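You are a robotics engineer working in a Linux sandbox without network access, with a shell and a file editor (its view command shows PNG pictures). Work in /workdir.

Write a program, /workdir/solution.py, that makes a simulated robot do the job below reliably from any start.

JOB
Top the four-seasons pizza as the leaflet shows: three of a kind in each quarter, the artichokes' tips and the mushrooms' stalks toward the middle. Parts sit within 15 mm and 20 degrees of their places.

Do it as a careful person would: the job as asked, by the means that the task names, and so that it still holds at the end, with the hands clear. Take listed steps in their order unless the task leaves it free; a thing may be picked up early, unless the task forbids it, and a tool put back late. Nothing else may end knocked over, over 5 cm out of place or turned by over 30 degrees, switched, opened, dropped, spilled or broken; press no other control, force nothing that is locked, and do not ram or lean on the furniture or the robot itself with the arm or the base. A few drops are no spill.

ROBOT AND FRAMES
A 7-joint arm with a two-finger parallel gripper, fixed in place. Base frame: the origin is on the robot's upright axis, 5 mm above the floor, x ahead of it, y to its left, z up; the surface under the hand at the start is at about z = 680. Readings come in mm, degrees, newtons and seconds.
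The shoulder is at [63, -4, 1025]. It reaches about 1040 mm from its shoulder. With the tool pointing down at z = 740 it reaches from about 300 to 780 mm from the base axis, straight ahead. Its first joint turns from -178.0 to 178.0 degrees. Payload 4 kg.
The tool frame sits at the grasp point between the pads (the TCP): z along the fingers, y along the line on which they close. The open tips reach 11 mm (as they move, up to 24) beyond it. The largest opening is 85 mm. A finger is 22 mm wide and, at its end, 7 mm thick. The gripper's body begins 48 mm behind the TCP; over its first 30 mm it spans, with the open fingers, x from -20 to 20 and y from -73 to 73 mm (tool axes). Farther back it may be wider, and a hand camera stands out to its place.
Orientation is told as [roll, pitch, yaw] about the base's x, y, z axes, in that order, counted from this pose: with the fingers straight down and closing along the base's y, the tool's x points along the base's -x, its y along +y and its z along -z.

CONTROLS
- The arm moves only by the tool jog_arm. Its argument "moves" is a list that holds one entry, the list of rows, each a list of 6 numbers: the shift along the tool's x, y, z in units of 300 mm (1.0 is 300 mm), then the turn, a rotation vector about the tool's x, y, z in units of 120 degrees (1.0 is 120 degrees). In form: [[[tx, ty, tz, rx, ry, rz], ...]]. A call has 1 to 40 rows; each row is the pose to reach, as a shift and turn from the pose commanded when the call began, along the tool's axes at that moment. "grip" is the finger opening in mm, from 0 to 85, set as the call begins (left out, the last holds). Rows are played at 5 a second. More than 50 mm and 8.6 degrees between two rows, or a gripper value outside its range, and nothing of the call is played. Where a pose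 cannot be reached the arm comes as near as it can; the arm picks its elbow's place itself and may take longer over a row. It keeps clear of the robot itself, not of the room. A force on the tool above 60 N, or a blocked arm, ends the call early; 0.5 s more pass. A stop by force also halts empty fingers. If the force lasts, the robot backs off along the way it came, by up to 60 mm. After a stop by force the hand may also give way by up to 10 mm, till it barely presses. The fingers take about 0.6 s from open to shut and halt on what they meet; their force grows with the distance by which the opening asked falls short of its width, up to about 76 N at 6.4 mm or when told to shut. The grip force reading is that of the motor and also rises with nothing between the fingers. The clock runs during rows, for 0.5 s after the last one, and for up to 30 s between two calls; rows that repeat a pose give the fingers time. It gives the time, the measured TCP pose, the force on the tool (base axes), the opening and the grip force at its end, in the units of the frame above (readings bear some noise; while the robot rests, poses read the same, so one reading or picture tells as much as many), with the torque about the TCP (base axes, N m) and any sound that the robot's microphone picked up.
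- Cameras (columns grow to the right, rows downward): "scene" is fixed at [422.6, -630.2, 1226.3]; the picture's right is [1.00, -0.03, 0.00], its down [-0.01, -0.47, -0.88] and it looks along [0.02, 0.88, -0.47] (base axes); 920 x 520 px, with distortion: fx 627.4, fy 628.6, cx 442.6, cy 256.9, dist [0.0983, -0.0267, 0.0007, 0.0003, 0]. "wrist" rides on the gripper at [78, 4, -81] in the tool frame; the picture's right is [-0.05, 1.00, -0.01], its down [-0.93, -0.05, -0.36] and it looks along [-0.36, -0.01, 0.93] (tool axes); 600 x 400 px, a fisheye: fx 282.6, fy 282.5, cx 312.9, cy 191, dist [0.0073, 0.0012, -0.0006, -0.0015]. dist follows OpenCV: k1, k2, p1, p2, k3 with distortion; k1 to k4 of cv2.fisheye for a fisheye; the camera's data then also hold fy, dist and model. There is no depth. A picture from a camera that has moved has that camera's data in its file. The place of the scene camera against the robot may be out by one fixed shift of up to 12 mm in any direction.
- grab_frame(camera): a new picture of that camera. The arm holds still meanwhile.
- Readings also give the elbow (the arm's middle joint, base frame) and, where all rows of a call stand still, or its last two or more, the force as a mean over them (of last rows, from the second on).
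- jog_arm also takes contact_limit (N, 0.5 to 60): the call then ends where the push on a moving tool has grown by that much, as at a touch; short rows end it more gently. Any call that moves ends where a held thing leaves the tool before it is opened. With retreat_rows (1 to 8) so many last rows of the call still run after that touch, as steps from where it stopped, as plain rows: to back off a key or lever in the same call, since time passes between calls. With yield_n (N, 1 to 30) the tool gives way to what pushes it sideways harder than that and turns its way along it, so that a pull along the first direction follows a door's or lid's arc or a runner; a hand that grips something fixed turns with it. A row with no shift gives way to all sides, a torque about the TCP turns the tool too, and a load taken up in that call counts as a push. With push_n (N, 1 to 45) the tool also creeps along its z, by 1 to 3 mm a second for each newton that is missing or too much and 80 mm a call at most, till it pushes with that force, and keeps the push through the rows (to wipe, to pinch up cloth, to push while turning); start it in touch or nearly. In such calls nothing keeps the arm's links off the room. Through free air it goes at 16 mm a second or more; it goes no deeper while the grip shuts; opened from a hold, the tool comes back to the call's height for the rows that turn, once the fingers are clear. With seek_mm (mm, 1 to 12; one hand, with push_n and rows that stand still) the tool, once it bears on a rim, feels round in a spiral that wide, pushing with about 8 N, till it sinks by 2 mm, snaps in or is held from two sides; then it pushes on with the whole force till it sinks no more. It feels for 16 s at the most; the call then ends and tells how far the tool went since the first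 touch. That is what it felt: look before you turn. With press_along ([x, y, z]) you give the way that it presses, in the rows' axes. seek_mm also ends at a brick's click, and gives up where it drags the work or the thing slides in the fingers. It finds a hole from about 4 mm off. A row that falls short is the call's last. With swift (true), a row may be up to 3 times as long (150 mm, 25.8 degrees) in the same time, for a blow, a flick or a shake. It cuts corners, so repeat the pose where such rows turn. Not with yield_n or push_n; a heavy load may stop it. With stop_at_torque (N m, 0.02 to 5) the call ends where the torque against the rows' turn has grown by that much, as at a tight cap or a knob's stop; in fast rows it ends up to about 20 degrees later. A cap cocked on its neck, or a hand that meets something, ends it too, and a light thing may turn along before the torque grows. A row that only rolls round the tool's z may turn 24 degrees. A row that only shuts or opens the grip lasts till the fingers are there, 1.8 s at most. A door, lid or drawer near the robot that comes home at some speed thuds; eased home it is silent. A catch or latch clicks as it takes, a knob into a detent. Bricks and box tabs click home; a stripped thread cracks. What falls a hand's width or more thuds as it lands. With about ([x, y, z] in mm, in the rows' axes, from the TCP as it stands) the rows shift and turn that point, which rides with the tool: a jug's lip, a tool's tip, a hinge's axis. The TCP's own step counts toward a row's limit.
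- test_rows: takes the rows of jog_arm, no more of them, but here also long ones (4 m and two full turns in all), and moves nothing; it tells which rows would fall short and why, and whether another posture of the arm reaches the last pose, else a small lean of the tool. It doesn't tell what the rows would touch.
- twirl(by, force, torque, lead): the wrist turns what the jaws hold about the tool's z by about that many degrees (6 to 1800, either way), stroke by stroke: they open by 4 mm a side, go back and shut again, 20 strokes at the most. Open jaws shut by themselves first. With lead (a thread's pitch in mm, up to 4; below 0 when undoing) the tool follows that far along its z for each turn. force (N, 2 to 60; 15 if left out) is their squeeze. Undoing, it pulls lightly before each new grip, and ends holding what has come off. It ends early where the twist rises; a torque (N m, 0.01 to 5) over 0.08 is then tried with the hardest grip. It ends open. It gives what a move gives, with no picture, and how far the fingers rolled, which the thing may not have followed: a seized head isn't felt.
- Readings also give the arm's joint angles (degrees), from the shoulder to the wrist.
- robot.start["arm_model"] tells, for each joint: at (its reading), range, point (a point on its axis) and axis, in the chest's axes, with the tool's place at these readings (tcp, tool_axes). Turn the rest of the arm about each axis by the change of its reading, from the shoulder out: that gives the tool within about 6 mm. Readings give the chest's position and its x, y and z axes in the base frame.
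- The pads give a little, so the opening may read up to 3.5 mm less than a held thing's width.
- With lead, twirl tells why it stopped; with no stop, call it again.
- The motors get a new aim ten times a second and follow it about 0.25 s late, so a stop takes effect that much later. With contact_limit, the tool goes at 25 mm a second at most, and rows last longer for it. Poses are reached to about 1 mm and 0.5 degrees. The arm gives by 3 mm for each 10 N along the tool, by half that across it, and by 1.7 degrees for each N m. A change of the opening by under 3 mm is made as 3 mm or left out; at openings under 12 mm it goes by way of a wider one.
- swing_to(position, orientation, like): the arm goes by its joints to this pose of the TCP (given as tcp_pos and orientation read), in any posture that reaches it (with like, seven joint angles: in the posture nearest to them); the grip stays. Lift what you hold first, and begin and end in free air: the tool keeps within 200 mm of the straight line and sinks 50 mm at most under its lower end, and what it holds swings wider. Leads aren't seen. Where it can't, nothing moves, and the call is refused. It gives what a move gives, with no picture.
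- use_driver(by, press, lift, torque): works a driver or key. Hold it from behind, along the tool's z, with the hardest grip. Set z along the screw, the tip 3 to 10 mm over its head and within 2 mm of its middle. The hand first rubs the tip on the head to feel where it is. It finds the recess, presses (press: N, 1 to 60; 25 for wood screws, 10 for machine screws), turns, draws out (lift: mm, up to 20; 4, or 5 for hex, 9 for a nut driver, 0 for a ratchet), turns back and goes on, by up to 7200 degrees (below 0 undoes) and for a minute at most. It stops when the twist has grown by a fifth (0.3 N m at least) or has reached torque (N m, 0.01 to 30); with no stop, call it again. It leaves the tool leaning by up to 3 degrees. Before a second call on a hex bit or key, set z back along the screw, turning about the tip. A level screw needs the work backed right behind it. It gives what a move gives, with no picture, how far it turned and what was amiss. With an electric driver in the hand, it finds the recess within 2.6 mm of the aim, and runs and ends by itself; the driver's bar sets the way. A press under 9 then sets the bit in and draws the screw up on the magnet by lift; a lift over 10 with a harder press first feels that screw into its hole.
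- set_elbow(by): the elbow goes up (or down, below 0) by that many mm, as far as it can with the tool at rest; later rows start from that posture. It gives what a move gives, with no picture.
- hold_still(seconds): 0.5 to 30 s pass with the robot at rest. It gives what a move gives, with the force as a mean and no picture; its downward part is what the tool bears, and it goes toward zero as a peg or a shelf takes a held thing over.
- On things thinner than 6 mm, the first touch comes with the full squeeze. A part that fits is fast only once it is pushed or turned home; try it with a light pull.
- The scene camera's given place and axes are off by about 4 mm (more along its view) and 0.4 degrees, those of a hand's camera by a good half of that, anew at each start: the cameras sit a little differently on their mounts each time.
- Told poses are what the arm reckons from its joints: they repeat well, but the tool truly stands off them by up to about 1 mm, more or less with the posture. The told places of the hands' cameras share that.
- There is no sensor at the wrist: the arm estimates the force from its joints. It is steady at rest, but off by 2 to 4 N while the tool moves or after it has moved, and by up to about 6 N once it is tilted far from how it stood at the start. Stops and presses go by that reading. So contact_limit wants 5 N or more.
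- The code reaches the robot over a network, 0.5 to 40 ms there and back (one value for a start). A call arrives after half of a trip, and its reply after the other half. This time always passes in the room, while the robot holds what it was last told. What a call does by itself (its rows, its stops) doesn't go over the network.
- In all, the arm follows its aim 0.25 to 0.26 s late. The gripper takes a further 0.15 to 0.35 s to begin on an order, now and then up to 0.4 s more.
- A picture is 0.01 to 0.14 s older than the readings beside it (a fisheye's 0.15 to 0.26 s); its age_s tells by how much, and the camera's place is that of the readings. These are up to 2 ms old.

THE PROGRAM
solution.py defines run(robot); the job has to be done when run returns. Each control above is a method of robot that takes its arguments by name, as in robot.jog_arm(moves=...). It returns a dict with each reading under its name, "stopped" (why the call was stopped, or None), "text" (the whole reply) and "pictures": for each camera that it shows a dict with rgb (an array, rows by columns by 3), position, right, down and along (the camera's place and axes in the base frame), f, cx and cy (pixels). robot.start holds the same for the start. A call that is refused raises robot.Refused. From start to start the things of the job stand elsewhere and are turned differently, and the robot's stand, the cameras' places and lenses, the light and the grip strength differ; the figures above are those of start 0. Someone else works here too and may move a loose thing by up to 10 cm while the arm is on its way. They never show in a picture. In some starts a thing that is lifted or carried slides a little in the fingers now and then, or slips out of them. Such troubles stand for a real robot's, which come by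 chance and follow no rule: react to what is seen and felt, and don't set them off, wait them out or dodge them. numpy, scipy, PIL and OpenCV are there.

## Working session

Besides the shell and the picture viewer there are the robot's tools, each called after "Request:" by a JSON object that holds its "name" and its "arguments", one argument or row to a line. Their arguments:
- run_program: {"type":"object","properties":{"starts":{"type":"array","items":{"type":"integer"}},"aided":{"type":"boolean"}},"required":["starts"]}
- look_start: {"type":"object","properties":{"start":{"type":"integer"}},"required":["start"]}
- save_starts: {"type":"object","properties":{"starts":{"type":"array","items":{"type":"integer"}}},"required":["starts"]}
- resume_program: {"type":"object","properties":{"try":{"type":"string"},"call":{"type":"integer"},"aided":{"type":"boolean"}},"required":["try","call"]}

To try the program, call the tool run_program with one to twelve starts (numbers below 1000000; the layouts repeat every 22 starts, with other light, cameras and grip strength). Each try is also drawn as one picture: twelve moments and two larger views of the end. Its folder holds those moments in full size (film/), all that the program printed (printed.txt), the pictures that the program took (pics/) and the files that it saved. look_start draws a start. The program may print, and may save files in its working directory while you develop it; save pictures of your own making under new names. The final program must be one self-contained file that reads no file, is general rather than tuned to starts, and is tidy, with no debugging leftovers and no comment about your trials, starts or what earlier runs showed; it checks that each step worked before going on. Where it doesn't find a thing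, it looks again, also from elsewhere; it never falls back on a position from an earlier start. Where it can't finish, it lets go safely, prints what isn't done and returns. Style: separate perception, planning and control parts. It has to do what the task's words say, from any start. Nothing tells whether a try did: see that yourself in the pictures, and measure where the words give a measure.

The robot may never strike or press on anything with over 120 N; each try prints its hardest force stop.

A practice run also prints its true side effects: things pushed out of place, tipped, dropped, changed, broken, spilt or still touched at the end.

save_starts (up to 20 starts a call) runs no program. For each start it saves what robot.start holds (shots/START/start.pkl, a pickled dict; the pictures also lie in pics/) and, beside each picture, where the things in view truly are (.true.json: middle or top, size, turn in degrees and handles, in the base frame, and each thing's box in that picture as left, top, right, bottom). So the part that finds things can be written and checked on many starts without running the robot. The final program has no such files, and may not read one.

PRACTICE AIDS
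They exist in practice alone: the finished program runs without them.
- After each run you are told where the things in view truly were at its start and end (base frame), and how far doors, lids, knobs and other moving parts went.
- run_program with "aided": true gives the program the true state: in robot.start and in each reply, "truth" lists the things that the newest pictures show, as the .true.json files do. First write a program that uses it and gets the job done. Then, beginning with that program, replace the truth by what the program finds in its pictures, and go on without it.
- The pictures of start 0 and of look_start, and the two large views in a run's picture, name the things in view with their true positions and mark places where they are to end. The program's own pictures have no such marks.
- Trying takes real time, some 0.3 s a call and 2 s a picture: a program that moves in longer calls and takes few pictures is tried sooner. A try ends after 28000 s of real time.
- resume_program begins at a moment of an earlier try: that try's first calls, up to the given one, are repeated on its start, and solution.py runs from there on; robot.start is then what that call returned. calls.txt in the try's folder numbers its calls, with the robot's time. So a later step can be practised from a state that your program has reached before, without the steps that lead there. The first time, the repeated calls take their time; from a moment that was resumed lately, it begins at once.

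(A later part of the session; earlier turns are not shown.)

Request:
{"name": "run_program", "arguments": {
  "starts": [0,1,2,4,5,9],
  "aided": true
}}

```text
start 0: the program ran to its end; ended at 572 s after 391 calls; force stops 0; side effects: none; picture: runs/021_start0/film.png
truly, at the start (base frame, mm): artichoke quarter middle [165.0, 658.0, 686.0], turned -177.0 degrees; artichoke quarter middle [777.0, 239.0, 686.0], turned 173.0 degrees; artichoke quarter middle [454.0, 690.0, 686.0], turned 10.0 degrees; mushroom slice middle [546.0, 87.0, 690.0], turned -70.0 degrees; mushroom slice middle [345.0, 620.0, 690.0], turned 133.0 degrees; mushroom slice middle [217.0, 414.0, 686.0], turned -35.0 degrees; ham rose middle [499.0, 590.0, 688.0], turned 61.0 degrees; ham rose middle [590.0, 131.0, 692.0], turned -80.0 degrees; ham rose middle [263.0, 618.0, 692.0], turned -31.0 degrees; olive middle [626.0, -107.0, 689.0], turned 114.0 degrees; olive middle [838.0, 166.0, 689.0], turned -148.0 degrees; olive middle [496.0, -20.0, 689.0], turned 141.0 degrees; pizza base middle [486.0, 320.0, 692.0], turned -90.0 degrees; pizza tin middle [486.0, 320.0, 687.0], turned -90.0 degrees; artichoke dish middle [362.0, 491.0, 687.0], turned -55.0 degrees; mushroom dish middle [605.0, 134.0, 687.0], turned -53.0 degrees
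truly, at the end (base frame, mm): artichoke quarter middle [514.0, 251.0, 697.0], turned 111.0 degrees; artichoke quarter middle [555.0, 292.0, 697.0], turned 155.0 degrees; artichoke quarter middle [514.0, 291.0, 697.0], turned 135.0 degrees; mushroom slice middle [557.0, 347.0, 697.0], turned -158.0 degrees; mushroom slice middle [515.0, 348.0, 697.0], turned -136.0 degrees; mushroom slice middle [515.0, 390.0, 697.0], turned -112.0 degrees; ham rose middle [459.0, 347.0, 699.0], turned -51.0 degrees; ham rose middle [459.0, 389.0, 699.0], turned -77.0 degrees; ham rose middle [417.0, 347.0, 699.0], turned -24.0 degrees; olive middle [458.0, 250.0, 700.0], turned 73.0 degrees; olive middle [459.0, 291.0, 700.0], turned 47.0 degrees; olive middle [417.0, 291.0, 700.0], turned -154.0 degrees; pizza base middle [486.0, 320.0, 692.0], turned -90.0 degrees; pizza tin middle [486.0, 320.0, 687.0], turned -90.0 degrees; mushroom dish middle [605.0, 134.0, 687.0], turned -53.0 degrees; artichoke dish middle [362.0, 491.0, 687.0], turned -55.0 degrees
All twelve toppings are in their places.

start 1: the program ran to its end; ended at 761 s after 521 calls; force stops 0; side effects: none; picture: runs/021_start1/film.png
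truly, at the start (base frame, mm): artichoke quarter middle [370.0, 297.0, 800.0], turned 123.0 degrees; artichoke quarter middle [622.0, 314.0, 796.0], turned 27.0 degrees; artichoke quarter middle [613.0, -432.0, 796.0], turned -64.0 degrees; mushroom slice middle [686.0, 430.0, 795.0], turned -69.0 degrees; mushroom slice middle [297.0, 570.0, 795.0], turned 174.0 degrees; mushroom slice middle [530.0, -177.0, 800.0], turned -140.0 degrees; ham rose middle [692.0, -330.0, 797.0], turned 58.0 degrees; ham rose middle [248.0, 294.0, 797.0], turned 176.0 degrees; ham rose middle [764.0, -253.0, 797.0], turned 67.0 degrees; olive middle [458.0, -428.0, 799.0], turned 20.0 degrees; olive middle [397.0, 612.0, 799.0], turned 65.0 degrees; olive middle [283.0, -163.0, 799.0], turned 41.0 degrees; pizza base middle [461.0, 58.0, 802.0], turned -33.0 degrees; pizza tin middle [461.0, 58.0, 797.0], turned -33.0 degrees; mushroom dish middle [471.0, -206.0, 797.0], turned -81.0 degrees; pizza leaflet middle [768.0, 30.0, 925.0], turned -89.0 degrees
truly, at the end (base frame, mm): artichoke quarter middle [538.0, 43.0, 807.0], turned 165.0 degrees; artichoke quarter middle [525.0, 104.0, 807.0], turned -143.0 degrees; artichoke quarter middle [499.0, 66.0, 807.0], turned -168.0 degrees; mushroom slice middle [452.0, 98.0, 807.0], turned -79.0 degrees; mushroom slice middle [415.0, 123.0, 807.0], turned -55.0 degrees; mushroom slice middle [476.0, 137.0, 807.0], turned -100.0 degrees; ham rose middle [419.0, 49.0, 809.0], turned 9.0 degrees; ham rose middle [383.0, 74.0, 809.0], turned -20.0 degrees; ham rose middle [396.0, 13.0, 809.0], turned 34.0 degrees; olive middle [506.0, -7.0, 810.0], turned 131.0 degrees; olive middle [470.0, 18.0, 810.0], turned 114.0 degrees; olive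 middle [446.0, -20.0, 810.0], turned 79.0 degrees; pizza base middle [461.0, 58.0, 802.0], turned -33.0 degrees; pizza tin middle [461.0, 58.0, 797.0], turned -33.0 degrees; pizza leaflet middle [768.0, 30.0, 925.0], turned -89.0 degrees; artichoke dish middle [436.0, 314.0, 797.0], turned -84.0 degrees
All twelve toppings are in their places.

start 2: the program ran to its end; ended at 804 s after 572 calls; force stops 0; side effects: none; picture: runs/021_start2/film.png
truly, at the start (base frame, mm): artichoke quarter middle [598.0, 529.0, 740.0], turned -10.0 degrees; artichoke quarter middle [338.0, 314.0, 740.0], turned 124.0 degrees; artichoke quarter middle [569.0, -197.0, 740.0], turned 119.0 degrees; mushroom slice middle [363.0, 424.0, 740.0], turned 179.0 degrees; mushroom slice middle [554.0, -308.0, 740.0], turned 0.0 degrees; mushroom slice middle [378.0, -372.0, 740.0], turned -166.0 degrees; ham rose middle [650.0, -331.0, 742.0], turned 176.0 degrees; ham rose middle [323.0, -277.0, 745.0], turned 28.0 degrees; ham rose middle [485.0, -294.0, 745.0], turned 140.0 degrees; olive middle [624.0, 427.0, 747.0], turned 129.0 degrees; olive middle [688.0, 303.0, 743.0], turned -44.0 degrees; olive middle [259.0, -111.0, 743.0], turned 151.0 degrees; sealed water bottle middle [423.0, 671.0, 838.0], turned 32.0 degrees
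truly, at the end (base frame, mm): artichoke quarter middle [480.0, 25.0, 751.0], turned 118.0 degrees; artichoke quarter middle [468.0, -21.0, 751.0], turned 93.0 degrees; artichoke quarter middle [526.0, 13.0, 751.0], turned 140.0 degrees; mushroom slice middle [512.0, 133.0, 751.0], turned -128.0 degrees; mushroom slice middle [499.0, 87.0, 751.0], turned -151.0 degrees; mushroom slice middle [545.0, 74.0, 751.0], turned -175.0 degrees; ham rose middle [437.0, 104.0, 753.0], turned -63.0 degrees; ham rose middle [451.0, 151.0, 753.0], turned -85.0 degrees; ham rose middle [391.0, 118.0, 753.0], turned -42.0 degrees; olive middle [419.0, 43.0, 755.0], turned 35.0 degrees; olive middle [406.0, -3.0, 755.0], turned -122.0 degrees; olive middle [374.0, 57.0, 755.0], turned -170.0 degrees; pizza base middle [458.0, 65.0, 747.0], turned -107.0 degrees; pizza tin middle [458.0, 65.0, 741.0], turned -107.0 degrees; mushroom dish middle [423.0, -162.0, 740.0], turned -97.0 degrees; pizza leaflet middle [770.0, -80.0, 859.0], turned -111.0 degrees
All twelve toppings are in their places.

start 4: the program ran to its end; ended at 602 s after 418 calls; force stops 0; side effects: none; picture: runs/021_start4/film.png
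truly, at the start (base frame, mm): artichoke quarter middle [91.0, 443.0, 718.0], turned -157.0 degrees; artichoke quarter middle [772.0, 222.0, 718.0], turned -41.0 degrees; artichoke quarter middle [809.0, 352.0, 718.0], turned 64.0 degrees; mushroom slice middle [743.0, 187.0, 717.0], turned -113.0 degrees; mushroom slice middle [520.0, 301.0, 721.0], turned -95.0 degrees; mushroom slice middle [679.0, 373.0, 717.0], turned 147.0 degrees; ham rose middle [266.0, 703.0, 720.0], turned -21.0 degrees; ham rose middle [-130.0, 636.0, 720.0], turned 47.0 degrees; ham rose middle [147.0, 820.0, 720.0], turned 121.0 degrees; olive middle [517.0, 52.0, 725.0], turned -178.0 degrees; olive middle [-69.0, 576.0, 721.0], turned -170.0 degrees; olive middle [7.0, 480.0, 721.0], turned 79.0 degrees; olive dish middle [562.0, 118.0, 718.0], turned -37.0 degrees; mushroom dish middle [502.0, 263.0, 718.0], turned -58.0 degrees
truly, at the end (base frame, mm): artichoke quarter middle [391.0, 389.0, 730.0], turned 146.0 degrees; artichoke quarter middle [402.0, 451.0, 730.0], turned -166.0 degrees; artichoke quarter middle [365.0, 426.0, 730.0], turned 168.0 degrees; mushroom slice middle [307.0, 511.0, 730.0], turned -76.0 degrees; mushroom slice middle [369.0, 500.0, 730.0], turned -123.0 degrees; mushroom slice middle [332.0, 475.0, 730.0], turned -101.0 degrees; ham rose middle [245.0, 415.0, 732.0], turned 9.0 degrees; ham rose middle [256.0, 478.0, 732.0], turned -39.0 degrees; ham rose middle [282.0, 440.0, 732.0], turned -12.0 degrees; olive middle [342.0, 354.0, 733.0], turned -76.0 degrees; olive middle [316.0, 391.0, 733.0], turned -94.0 degrees; olive middle [278.0, 366.0, 733.0], turned 58.0 degrees; pizza base middle [325.0, 433.0, 725.0], turned -56.0 degrees; pizza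 tin middle [325.0, 433.0, 719.0], turned -56.0 degrees; mushroom dish middle [502.0, 263.0, 718.0], turned -58.0 degrees; artichoke dish middle [144.0, 594.0, 718.0], turned -40.0 degrees
All twelve toppings are in their places.

start 5: the program ran to its end; ended at 621 s after 424 calls; force stops 0; side effects: none; picture: runs/021_start5/film.png
truly, at the start (base frame, mm): artichoke quarter middle [519.0, 425.0, 731.0], turned 80.0 degrees; artichoke quarter middle [496.0, 157.0, 735.0], turned -144.0 degrees; artichoke quarter middle [536.0, 128.0, 735.0], turned -72.0 degrees; mushroom slice middle [537.0, -487.0, 731.0], turned -139.0 degrees; mushroom slice middle [217.0, -319.0, 731.0], turned -66.0 degrees; mushroom slice middle [327.0, 211.0, 731.0], turned 159.0 degrees; ham rose middle [662.0, 230.0, 733.0], turned -92.0 degrees; ham rose middle [597.0, -268.0, 733.0], turned 25.0 degrees; ham rose middle [700.0, 79.0, 733.0], turned 132.0 degrees; olive middle [349.0, -543.0, 734.0], turned -141.0 degrees; olive middle [602.0, -338.0, 734.0], turned -77.0 degrees; olive middle [419.0, -451.0, 739.0], turned 126.0 degrees; pizza base middle [459.0, -86.0, 738.0], turned -50.0 degrees; pizza tin middle [459.0, -86.0, 732.0], turned -50.0 degrees; artichoke dish middle [489.0, 142.0, 732.0], turned -106.0 degrees; mushroom dish middle [393.0, -321.0, 732.0], turned -103.0 degrees
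truly, at the end (base frame, mm): artichoke quarter middle [501.0, -89.0, 743.0], turned 178.0 degrees; artichoke quarter middle [536.0, -59.0, 743.0], turned -163.0 degrees; artichoke quarter middle [526.0, -118.0, 743.0], turned 145.0 degrees; mushroom slice middle [463.0, -42.0, 743.0], turned -96.0 degrees; mushroom slice middle [498.0, -14.0, 743.0], turned -117.0 degrees; mushroom slice middle [434.0, -9.0, 743.0], turned -71.0 degrees; ham rose middle [418.0, -82.0, 745.0], turned -8.0 degrees; ham rose middle [388.0, -49.0, 745.0], turned -36.0 degrees; ham rose middle [384.0, -111.0, 745.0], turned 19.0 degrees; olive middle [485.0, -162.0, 746.0], turned -68.0 degrees; olive middle [457.0, -128.0, 746.0], turned -97.0 degrees; olive middle [422.0, -156.0, 746.0], turned 66.0 degrees; pizza base middle [459.0, -86.0, 738.0], turned -50.0 degrees; pizza tin middle [459.0, -86.0, 732.0], turned -50.0 degrees; artichoke dish middle [489.0, 142.0, 732.0], turned -106.0 degrees; mushroom dish middle [393.0, -321.0, 732.0], turned -103.0 degrees
All twelve toppings are in their places.

start 9: the program ran to its end; ended at 577 s after 396 calls; force stops 0; side effects: none; picture: runs/021_start9/film.png
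truly, at the start (base frame, mm): artichoke quarter middle [571.0, 582.0, 844.0], turned 180.0 degrees; artichoke quarter middle [309.0, -263.0, 844.0], turned 74.0 degrees; artichoke quarter middle [349.0, 359.0, 844.0], turned 150.0 degrees; mushroom slice middle [398.0, -375.0, 844.0], turned 93.0 degrees; mushroom slice middle [450.0, -165.0, 849.0], turned 159.0 degrees; mushroom slice middle [721.0, 302.0, 844.0], turned -167.0 degrees; ham rose middle [367.0, 454.0, 846.0], turned -85.0 degrees; ham rose middle [406.0, -298.0, 851.0], turned -11.0 degrees; ham rose middle [526.0, 554.0, 846.0], turned -28.0 degrees; olive middle [540.0, -376.0, 848.0], turned -147.0 degrees; olive middle [434.0, 469.0, 853.0], turned -167.0 degrees; olive middle [640.0, -183.0, 848.0], turned -128.0 degrees; artichoke dish middle [526.0, 331.0, 845.0], turned -89.0 degrees; olive dish middle [527.0, 462.0, 845.0], turned -90.0 degrees; pizza base middle [523.0, 84.0, 852.0], turned -60.0 degrees; pizza tin middle [523.0, 84.0, 846.0], turned -60.0 degrees
truly, at the end (base frame, mm): artichoke quarter middle [570.0, 70.0, 857.0], turned 165.0 degrees; artichoke quarter middle [596.0, 24.0, 857.0], turned 139.0 degrees; artichoke quarter middle [613.0, 95.0, 857.0], turned -171.0 degrees; mushroom slice middle [509.0, 176.0, 857.0], turned -82.0 degrees; mushroom slice middle [580.0, 157.0, 857.0], turned -130.0 degrees; mushroom slice middle [535.0, 130.0, 857.0], turned -106.0 degrees; ham rose middle [430.0, 69.0, 859.0], turned 5.0 degrees; ham rose middle [449.0, 140.0, 859.0], turned -40.0 degrees; ham rose middle [475.0, 95.0, 859.0], turned -20.0 degrees; olive middle [537.0, -10.0, 861.0], turned -78.0 degrees; olive middle [465.0, 8.0, 861.0], turned -129.0 degrees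; olive middle [509.0, 35.0, 861.0], turned -102.0 degrees; pizza base middle [523.0, 84.0, 852.0], turned -60.0 degrees; pizza tin middle [523.0, 84.0, 846.0], turned -60.0 degrees; mushroom dish middle [491.0, -155.0, 845.0], turned -96.0 degrees; pizza leaflet middle [870.0, -12.0, 967.0], turned -103.0 degrees
All twelve toppings are in their places.
```

```bash
cd /workdir; for d in runs/021*; do echo == $d; python3 dev/takes.py $(basename $d) | head -14 | cut -c1-220; grep -h RESULT $d/log.txt | cut -c1-400; done
```

```text
== runs/021_start0
== 021_start0
t225 mush 345,619 s0.79 z-0.2 [90 0 5 47 0 13] HEM .78 S-4.0 g0.2 0.6/5.4 0.9/6.3 1.2/7.4
t396 ham 262,618 s0.69 z-0.7 [120 0 0 44 0 2] .70 !touch L4.3 .71 f2:0.73 .57 .71
t572 oliv 497,-21 s0.93 z-0.1 P:All twelve toppings are in their places.
RESULT 1/0 0/3 0/1 1/1 2/0 2/0 1/6 1/2 1/9 1/2 1/5 1/4 quarter 0
== runs/021_start1
== 021_start1
t303 mush 529,-177 s0.82 z0.9 [90 0 5 45 0 23] HEM .81 S-3.2 g0.1 0.3/2.9 0.7/3.6 1.0/4.3
t361 ham 763,-253 s0.57 z2.0 None P:o room to slide it
t428 ham 763,-253 s0.55 z1.3 [60 -18 0 41 60 70] HEM .04 P:etween the fingers
t460 ham 779,-270 s0.13 z-11.1 P:m rose: it wasn't where it had been seen
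t469 ham 852,-260 s0.58 z0.8 None P:o room to slide it
t499 ham 851,-261 s0.55 z2.5 [220 42 0 46 -60 108] HEM .78 .80 f2:0.75 .72 .73
t761 oliv 282,-163 s0.90 z2.2 P:All twelve toppings are in their places.
RESULT 3/0 1/2 1/4 1/1 1/0 2/1 1/3 1/1 1/9 1/12 1/6 1/0 quarter -0
== runs/021_start2
== 021_start2
t295 mush 377,-372 s0.79 z0.2 [22 0 -5 51 0 19] HEM .79 S-4.0 g0.2 0.4/1.3 1.1/1.8 1.4/3.2
t323 mush 364,-368 s0.78 z1.2 [52 0 0 44 0 13] HEM .80 S-4.8 g0.1 0.8/0.8 1.4/1.4 1.1/2.5
t351 mush 357,-371 s0.77 z0.7 [232 0 0 49 0 20] HEM .80 S-4.0 g0.1 0.4/1.8 0.7/1.9 0.6/2.8
t379 mush 350,-366 s0.78 z0.7 [52 0 0 44 0 16] HEM .79 .77 f3:0.57 .76 .83
t460 ham 485,-294 s0.79 z0.3 [320 0 -5 44 0 16] HEM .76 S-4.8 g0.0 0.6/0.4 0.9/1.0 1.0/2.5
t804 oliv 375,55 s0.87 z0.3 P:All twelve toppings are in their places.
RESULT 1/0 2/1 3/2 1/1 1/1 2/0 1/1 1/3 0/0 1/7 2/7 2/5 quarter -1
== runs/021_start4
== 021_start4
t157 arti 770,224 s0.77 z2.0 [270 10 0 35 0 20] HEM .75 S-2.4 g0.7 1.2/0.5 1.6/2.0 2.3/4.0
t228 arti 91,442 s0.77 z1.9 [270 0 0 40 0 2] .21 P:etween the fingers
t245 arti 83,451 s0.18 z6.1 P:ichoke: it wasn't where it had been seen
t350 mush 519,302 s0.80 z0.8 [308 0 5 46 0 32] HEM .77 S-3.2 g0.0 1.0/0.7 1.5/0.9 1.4/3.4
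t602 oliv 6,480 s0.87 z2.9 P:All twelve toppings are in their places.
RESULT 2/1 2/2 2/0 1/0 2/2 2/1 2/1 1/3 2/5 1/7 0/2 1/2 quarter -0
== runs/021_start5
== 021_start5
t174 arti 497,157 s0.81 z1.1 [105 0 0 33 0 29] HEM .75 S-2.4 g0.1 0.4/3.2 1.1/4.9 1.8/7.1
t296 mush 327,210 s0.80 z1.5 [270 0 0 50 0 7] HEM .81 S-2.4 g0.1 -0.2/3.0 0.6/2.9 1.0/4.8
t398 ham 662,230 s0.79 z0.2 [220 0 0 46 0 0] .73 !touch L2.5 .68 f1:0.98 .65 .73
t589 oliv 420,-451 s0.90 z1.8 [90 0 -5 27 0 17] HEM .88 .77 f1:0.50 .76 .82
t621 oliv 420,-451 s0.90 z1.8 P:All twelve toppings are in their places.
RESULT 1/3 2/1 7/7 2/1 1/1 2/1 1/3 1/1 1/8 2/2 1/4 1/4 quarter -0
== runs/021_start9
== 021_start9
t160 arti 351,359 s0.64 z2.7 [90 0 0 44 0 6] HEM .17 P:etween the fingers
t179 arti 342,363 s0.24 z19.8 P:ichoke: it wasn't where it had been seen
t185 arti 343,330 s0.64 z2.8 [90 0 0 44 0 5] .60 .52 f1:1.27 .49 L1.7 .70
t252 mush 722,302 s0.81 z3.4 [90 10 0 55 0 4] .83 .80 f1:1.22 .74 !touch L0.8 .80
t291 mush 398,-374 s0.79 z2.5 [270 0 0 55 0 0] .77 .77 !left f1:0.88 .82 .82
t546 oliv 435,468 s0.78 z3.5 [270 0 -5 30 0 14] HEM .74 .69 f1:3.15 .85 .87
t577 oliv 435,468 s0.78 z3.5 P:All twelve toppings are in their places.
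RESULT 1/0 3/1 3/3 1/1 1/0 0/2 2/5 2/3 2/2 2/3 2/4 3/1 quarter 0
```

Request:
{"name": "run_program", "arguments": {
  "starts": [10,14,15,18,19,21],
  "aided": true
}}

```text
start 10: the program ran to its end; ended at 593 s after 430 calls; force stops 0; side effects: none; picture: runs/022_start10/film.png
truly, at the start (base frame, mm): artichoke quarter middle [218.0, 474.0, 770.0], turned 170.0 degrees; artichoke quarter middle [163.0, 387.0, 765.0], turned -100.0 degrees; artichoke quarter middle [293.0, 510.0, 770.0], turned -102.0 degrees; mushroom slice middle [523.0, -36.0, 765.0], turned 172.0 degrees; mushroom slice middle [152.0, 600.0, 769.0], turned 123.0 degrees; mushroom slice middle [755.0, 229.0, 765.0], turned -163.0 degrees; ham rose middle [597.0, 186.0, 772.0], turned -77.0 degrees; ham rose middle [847.0, 292.0, 767.0], turned -47.0 degrees; ham rose middle [316.0, 727.0, 767.0], turned -154.0 degrees; olive middle [606.0, -39.0, 773.0], turned -122.0 degrees; olive middle [786.0, 30.0, 769.0], turned 89.0 degrees; olive middle [80.0, 448.0, 769.0], turned 154.0 degrees; artichoke dish middle [288.0, 503.0, 766.0], turned -56.0 degrees; pizza base middle [433.0, 324.0, 773.0], turned -87.0 degrees; pizza tin middle [433.0, 324.0, 767.0], turned -87.0 degrees; ham dish middle [182.0, 616.0, 766.0], turned -51.0 degrees
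truly, at the end (base frame, mm): artichoke quarter middle [511.0, 297.0, 778.0], turned 163.0 degrees; artichoke quarter middle [468.0, 252.0, 778.0], turned 110.0 degrees; artichoke quarter middle [466.0, 293.0, 778.0], turned 137.0 degrees; mushroom slice middle [511.0, 359.0, 778.0], turned -155.0 degrees; mushroom slice middle [459.0, 405.0, 778.0], turned -108.0 degrees; mushroom slice middle [463.0, 357.0, 778.0], turned -133.0 degrees; ham rose middle [396.0, 400.0, 780.0], turned -72.0 degrees; ham rose middle [400.0, 353.0, 780.0], turned -46.0 degrees; ham rose middle [352.0, 350.0, 780.0], turned -25.0 degrees; olive middle [407.0, 243.0, 782.0], turned -102.0 degrees; olive middle [401.0, 290.0, 782.0], turned 50.0 degrees; olive middle [357.0, 287.0, 782.0], turned -152.0 degrees; pizza base middle [433.0, 324.0, 773.0], turned -87.0 degrees; pizza tin middle [433.0, 324.0, 767.0], turned -87.0 degrees; mushroom dish middle [576.0, 151.0, 766.0], turned -51.0 degrees; artichoke dish middle [288.0, 503.0, 766.0], turned -56.0 degrees
All twelve toppings are in their places.

start 14: the program ran to its end; ended at 536 s after 368 calls; force stops 0; side effects: none; picture: runs/022_start14/film.png
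truly, at the start (base frame, mm): artichoke quarter middle [691.0, 173.0, 705.0], turned 160.0 degrees; artichoke quarter middle [355.0, 465.0, 708.0], turned -123.0 degrees; artichoke quarter middle [502.0, 534.0, 705.0], turned 8.0 degrees; mushroom slice middle [562.0, 88.0, 708.0], turned 180.0 degrees; mushroom slice middle [625.0, 114.0, 708.0], turned 57.0 degrees; mushroom slice middle [106.0, 607.0, 704.0], turned -72.0 degrees; ham rose middle [200.0, 330.0, 706.0], turned 4.0 degrees; ham rose middle [396.0, 694.0, 706.0], turned 61.0 degrees; ham rose middle [201.0, 608.0, 706.0], turned -85.0 degrees; olive middle [639.0, -6.0, 711.0], turned 174.0 degrees; olive middle [638.0, -100.0, 707.0], turned -130.0 degrees; olive middle [589.0, -9.0, 711.0], turned 41.0 degrees; mushroom dish middle [561.0, 84.0, 705.0], turned -52.0 degrees; olive dish middle [597.0, -32.0, 705.0], turned -51.0 degrees; pizza base middle [446.0, 260.0, 711.0], turned -44.0 degrees; pizza tin middle [446.0, 260.0, 706.0], turned -44.0 degrees
truly, at the end (base frame, mm): artichoke quarter middle [517.0, 293.0, 715.0], turned -152.0 degrees; artichoke quarter middle [520.0, 231.0, 715.0], turned 160.0 degrees; artichoke quarter middle [488.0, 261.0, 715.0], turned -179.0 degrees; mushroom slice middle [476.0, 337.0, 715.0], turned -112.0 degrees; mushroom slice middle [410.0, 335.0, 715.0], turned -64.0 degrees; mushroom slice middle [444.0, 304.0, 715.0], turned -88.0 degrees; ham rose middle [369.0, 291.0, 716.0], turned -16.0 degrees; ham rose middle [402.0, 260.0, 716.0], turned 0.0 degrees; ham rose middle [371.0, 226.0, 716.0], turned 27.0 degrees; olive middle [480.0, 186.0, 718.0], turned -57.0 degrees; olive middle [447.0, 218.0, 718.0], turned -85.0 degrees; olive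 middle [415.0, 184.0, 718.0], turned -114.0 degrees; pizza base middle [446.0, 260.0, 711.0], turned -44.0 degrees; pizza tin middle [446.0, 260.0, 706.0], turned -44.0 degrees; mushroom dish middle [561.0, 84.0, 705.0], turned -52.0 degrees; artichoke dish middle [325.0, 436.0, 705.0], turned -57.0 degrees
All twelve toppings are in their places.

start 15: the program ran to its end; ended at 597 s after 403 calls; force stops 0; side effects: none; picture: runs/022_start15/film.png
truly, at the start (base frame, mm): artichoke quarter middle [575.0, 146.0, 833.0], turned -122.0 degrees; artichoke quarter middle [366.0, -112.0, 837.0], turned -173.0 degrees; artichoke quarter middle [671.0, -267.0, 833.0], turned -176.0 degrees; mushroom slice middle [68.0, -456.0, 832.0], turned 20.0 degrees; mushroom slice middle [245.0, -566.0, 837.0], turned -112.0 degrees; mushroom slice middle [321.0, -656.0, 837.0], turned -136.0 degrees; ham rose middle [258.0, -722.0, 834.0], turned 141.0 degrees; ham rose middle [661.0, -158.0, 834.0], turned 60.0 degrees; ham rose middle [72.0, -640.0, 839.0], turned 126.0 degrees; olive middle [724.0, -244.0, 836.0], turned -65.0 degrees; olive middle [559.0, -61.0, 840.0], turned 17.0 degrees; olive middle [-18.0, -645.0, 836.0], turned 85.0 degrees; ham dish middle [83.0, -637.0, 834.0], turned 37.0 degrees; mushroom dish middle [266.0, -582.0, 834.0], turned -134.0 degrees; pizza base middle [358.0, -360.0, 840.0], turned -78.0 degrees; pizza tin middle [358.0, -360.0, 834.0], turned -78.0 degrees
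truly, at the end (base frame, mm): artichoke quarter middle [437.0, -374.0, 845.0], turned 172.0 degrees; artichoke quarter middle [404.0, -429.0, 845.0], turned 123.0 degrees; artichoke quarter middle [392.0, -384.0, 845.0], turned 148.0 degrees; mushroom slice middle [425.0, -314.0, 844.0], turned -145.0 degrees; mushroom slice middle [369.0, -280.0, 844.0], turned -98.0 degrees; mushroom slice middle [379.0, -324.0, 844.0], turned -122.0 degrees; ham rose middle [321.0, -338.0, 847.0], turned -36.0 degrees; ham rose middle [311.0, -294.0, 847.0], turned -56.0 degrees; ham rose middle [275.0, -349.0, 847.0], turned -6.0 degrees; olive middle [333.0, -398.0, 848.0], turned -117.0 degrees; olive middle [290.0, -408.0, 848.0], turned 34.0 degrees; olive middle [343.0, -442.0, 848.0], turned 88.0 degrees; pizza base middle [358.0, -360.0, 840.0], turned -78.0 degrees; pizza tin middle [358.0, -360.0, 834.0], turned -78.0 degrees; mushroom dish middle [266.0, -582.0, 834.0], turned -134.0 degrees; artichoke dish middle [437.0, -153.0, 834.0], turned -121.0 degrees
All twelve toppings are in their places.

start 18: the program ran to its end; ended at 644 s after 463 calls; force stops 0; side effects: none; picture: runs/022_start18/film.png
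truly, at the start (base frame, mm): artichoke quarter middle [259.0, 516.0, 729.0], turned -21.0 degrees; artichoke quarter middle [159.0, 484.0, 725.0], turned -115.0 degrees; artichoke quarter middle [309.0, 543.0, 729.0], turned -52.0 degrees; mushroom slice middle [726.0, 54.0, 729.0], turned 15.0 degrees; mushroom slice middle [564.0, 144.0, 729.0], turned 89.0 degrees; mushroom slice middle [428.0, 680.0, 725.0], turned -49.0 degrees; ham rose middle [502.0, 112.0, 731.0], turned -113.0 degrees; ham rose middle [144.0, 760.0, 726.0], turned 5.0 degrees; ham rose middle [698.0, 259.0, 726.0], turned -97.0 degrees; olive middle [404.0, 85.0, 728.0], turned 26.0 degrees; olive middle [464.0, -2.0, 728.0], turned -111.0 degrees; olive middle [196.0, 703.0, 732.0], turned 2.0 degrees; mushroom dish middle [570.0, 161.0, 726.0], turned -46.0 degrees; ham dish middle [667.0, 26.0, 726.0], turned 133.0 degrees; pizza base middle [421.0, 365.0, 731.0], turned -102.0 degrees; pizza tin middle [421.0, 365.0, 726.0], turned -102.0 degrees
truly, at the end (base frame, mm): artichoke quarter middle [491.0, 320.0, 735.0], turned 148.0 degrees; artichoke quarter middle [436.0, 286.0, 735.0], turned 98.0 degrees; artichoke quarter middle [446.0, 329.0, 735.0], turned 124.0 degrees; mushroom slice middle [468.0, 434.0, 735.0], turned -123.0 degrees; mushroom slice middle [504.0, 378.0, 735.0], turned -171.0 degrees; mushroom slice middle [459.0, 389.0, 735.0], turned -148.0 degrees; ham rose middle [408.0, 447.0, 737.0], turned -77.0 degrees; ham rose middle [398.0, 400.0, 737.0], turned -62.0 degrees; ham rose middle [352.0, 409.0, 737.0], turned -36.0 degrees; olive middle [341.0, 350.0, 738.0], turned 12.0 degrees; olive middle [376.0, 296.0, 738.0], turned 60.0 degrees; olive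 middle [385.0, 341.0, 738.0], turned 24.0 degrees; pizza base middle [421.0, 365.0, 731.0], turned -102.0 degrees; pizza tin middle [421.0, 365.0, 726.0], turned -102.0 degrees; mushroom dish middle [570.0, 161.0, 726.0], turned -46.0 degrees; artichoke dish middle [305.0, 561.0, 726.0], turned -53.0 degrees
All twelve toppings are in their places.

start 19: the program ran to its end; ended at 556 s after 379 calls; force stops 0; side effects: none; picture: runs/022_start19/film.png
truly, at the start (base frame, mm): artichoke quarter middle [477.0, 29.0, 788.0], turned 65.0 degrees; artichoke quarter middle [529.0, -61.0, 792.0], turned 19.0 degrees; artichoke quarter middle [628.0, -170.0, 792.0], turned -89.0 degrees; mushroom slice middle [453.0, -674.0, 787.0], turned 121.0 degrees; mushroom slice middle [262.0, -456.0, 792.0], turned 8.0 degrees; mushroom slice middle [662.0, -32.0, 792.0], turned 140.0 degrees; ham rose middle [720.0, 93.0, 789.0], turned -176.0 degrees; ham rose middle [382.0, -503.0, 794.0], turned 135.0 degrees; ham rose middle [777.0, -115.0, 789.0], turned 13.0 degrees; olive middle [164.0, -653.0, 791.0], turned -125.0 degrees; olive middle [99.0, -507.0, 791.0], turned -125.0 degrees; olive middle [429.0, -607.0, 791.0], turned -65.0 degrees; pizza base middle [440.0, -308.0, 795.0], turned -129.0 degrees; pizza tin middle [440.0, -308.0, 789.0], turned -129.0 degrees; mushroom dish middle [317.0, -498.0, 788.0], turned -118.0 degrees; olive dish middle [233.0, -599.0, 788.0], turned -126.0 degrees
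truly, at the end (base frame, mm): artichoke quarter middle [417.0, -385.0, 800.0], turned 67.0 degrees; artichoke quarter middle [482.0, -383.0, 800.0], turned 118.0 degrees; artichoke quarter middle [444.0, -352.0, 800.0], turned 97.0 degrees; mushroom slice middle [484.0, -301.0, 799.0], turned -173.0 degrees; mushroom slice middle [523.0, -332.0, 799.0], turned 164.0 degrees; mushroom slice middle [515.0, -265.0, 799.0], turned -150.0 degrees; ham rose middle [396.0, -231.0, 802.0], turned -59.0 degrees; ham rose middle [464.0, -223.0, 802.0], turned -103.0 degrees; ham rose middle [434.0, -262.0, 802.0], turned -88.0 degrees; olive middle [362.0, -352.0, 803.0], turned -151.0 degrees; olive middle [354.0, -281.0, 803.0], turned 172.0 degrees; olive middle [392.0, -313.0, 803.0], turned -175.0 degrees; pizza base middle [440.0, -308.0, 795.0], turned -129.0 degrees; pizza tin middle [440.0, -308.0, 789.0], turned -129.0 degrees; artichoke dish middle [576.0, -123.0, 788.0], turned -133.0 degrees; mushroom dish middle [317.0, -498.0, 788.0], turned -118.0 degrees
All twelve toppings are in their places.

start 21: the program ran to its end; ended at 701 s after 498 calls; force stops 0; side effects: none; picture: runs/022_start21/film.png
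truly, at the start (base frame, mm): artichoke quarter middle [488.0, 292.0, 674.0], turned 126.0 degrees; artichoke quarter middle [749.0, -134.0, 670.0], turned 139.0 degrees; artichoke quarter middle [403.0, 239.0, 670.0], turned 101.0 degrees; mushroom slice middle [643.0, -111.0, 674.0], turned -37.0 degrees; mushroom slice middle [447.0, -180.0, 670.0], turned -108.0 degrees; mushroom slice middle [350.0, 500.0, 670.0], turned -89.0 degrees; ham rose middle [539.0, 587.0, 672.0], turned -113.0 degrees; ham rose middle [439.0, 403.0, 676.0], turned 100.0 degrees; ham rose middle [470.0, -290.0, 672.0], turned -116.0 degrees; olive middle [672.0, 408.0, 673.0], turned -21.0 degrees; olive middle [770.0, 12.0, 673.0], turned 89.0 degrees; olive middle [599.0, -321.0, 673.0], turned 8.0 degrees; artichoke dish middle [530.0, 318.0, 671.0], turned -76.0 degrees; ham dish middle [508.0, 452.0, 671.0], turned -68.0 degrees; pizza base middle [572.0, 97.0, 677.0], turned -60.0 degrees; pizza tin middle [572.0, 97.0, 671.0], turned -60.0 degrees
truly, at the end (base frame, mm): artichoke quarter middle [651.0, 108.0, 681.0], turned -171.0 degrees; artichoke quarter middle [612.0, 86.0, 681.0], turned 163.0 degrees; artichoke quarter middle [634.0, 47.0, 681.0], turned 142.0 degrees; mushroom slice middle [559.0, 178.0, 681.0], turned -80.0 degrees; mushroom slice middle [622.0, 161.0, 681.0], turned -129.0 degrees; mushroom slice middle [582.0, 139.0, 681.0], turned -107.0 degrees; ham rose middle [531.0, 108.0, 683.0], turned -19.0 degrees; ham rose middle [491.0, 86.0, 683.0], turned 1.0 degrees; ham rose middle [508.0, 148.0, 683.0], turned -45.0 degrees; olive middle [561.0, 55.0, 685.0], turned -99.0 degrees; olive middle [582.0, 18.0, 685.0], turned 106.0 degrees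; olive middle [522.0, 33.0, 685.0], turned -131.0 degrees; pizza base middle [572.0, 97.0, 677.0], turned -60.0 degrees; pizza tin middle [572.0, 97.0, 671.0], turned -60.0 degrees; pizza leaflet middle [887.0, 68.0, 797.0], turned -84.0 degrees; mushroom dish middle [599.0, -122.0, 671.0], turned -74.0 degrees
All twelve toppings are in their places.
```

```bash
cd /workdir; for d in runs/022*; do python3 dev/takes.py $(basename $d) | head -14 | cut -c1-220; grep -h RESULT $d/log.txt | cut -c1-400; done
```

```text
== 022_start10
t488 oliv 787,31 s0.87 z1.8 [180 10 0 42 0 15] .83 .73 f2:2.62 .77 !touch L1.0 .90
t593 oliv 79,448 s0.89 z1.4 P:All twelve toppings are in their places.
RESULT 1/1 2/2 5/5 0/1 1/1 1/0 1/4 1/6 2/7 2/2 1/7 2/3 quarter -0
== 022_start14
t536 oliv 588,-9 s0.92 z-1.3 P:All twelve toppings are in their places.
RESULT 1/0 3/4 2/2 2/1 3/2 2/0 1/1 1/3 2/6 1/4 1/9 1/2 quarter -0
== 022_start15
t228 mush 321,-657 s0.83 z1.8 [232 -10 0 42 0 18] HEM .84 S-3.2 g0.1 0.8/2.7 1.5/3.2 2.0/4.3
t597 oliv 560,-61 s0.92 z2.1 P:All twelve toppings are in their places.
RESULT 2/1 2/2 1/1 2/1 3/2 1/1 2/3 4/4 2/0 3/6 2/8 3/0 quarter -1
== 022_start18
t198 arti 160,484 s0.78 z-0.0 [90 0 0 41 0 4] .20 P:etween the fingers
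t215 arti 152,479 s0.16 z9.4 P:ichoke: it wasn't where it had been seen
t465 oliv 196,703 s0.83 z0.4 [90 0 -5 28 180 35] HEM .67 !touch L6.0 .58 f6:2.10 .73 .85
t644 oliv 404,86 s0.89 z-0.1 P:All twelve toppings are in their places.
RESULT 1/1 2/2 3/2 2/1 1/1 2/1 2/5 2/2 1/3 1/9 1/4 2/2 quarter -0
== 022_start19
t156 arti 528,-60 s0.78 z1.5 [90 0 0 38 0 11] HEM .77 S-3.2 g0.1 1.0/3.0 1.7/3.3 2.4/5.2
t556 oliv 99,-506 s0.90 z1.9 P:All twelve toppings are in their places.
RESULT 2/1 3/1 8/6 3/1 2/1 3/1 1/4 1/2 2/4 2/1 1/0 2/9 quarter -0
== 022_start21
t123 arti 750,-134 s0.78 z1.5 [105 10 0 41 0 8] .23 P:etween the fingers
t142 arti 741,-128 s0.22 z-10.1 P:ichoke: it wasn't where it had been seen
t221 arti 404,239 s0.77 z1.7 [90 0 0 40 0 2] .75 !touch L2.5 .67 f1:1.10 .56 .75
t289 mush 643,-112 s0.80 z0.7 [90 0 0 50 0 0] .82 .82 f1:0.57 .76 L1.4 .80
t412 ham 439,403 s0.77 z0.5 [320 0 0 38 0 22] HEM .72 S-4.0 g0.1 0.8/0.7 1.2/1.7 1.2/3.0
t700 oliv 599,-322 s0.91 z1.1 P:All twelve toppings are in their places.
RESULT 1/2 1/1 1/0 1/2 2/2 1/1 0/4 1/7 1/7 1/6 2/8 1/3 quarter 0
```

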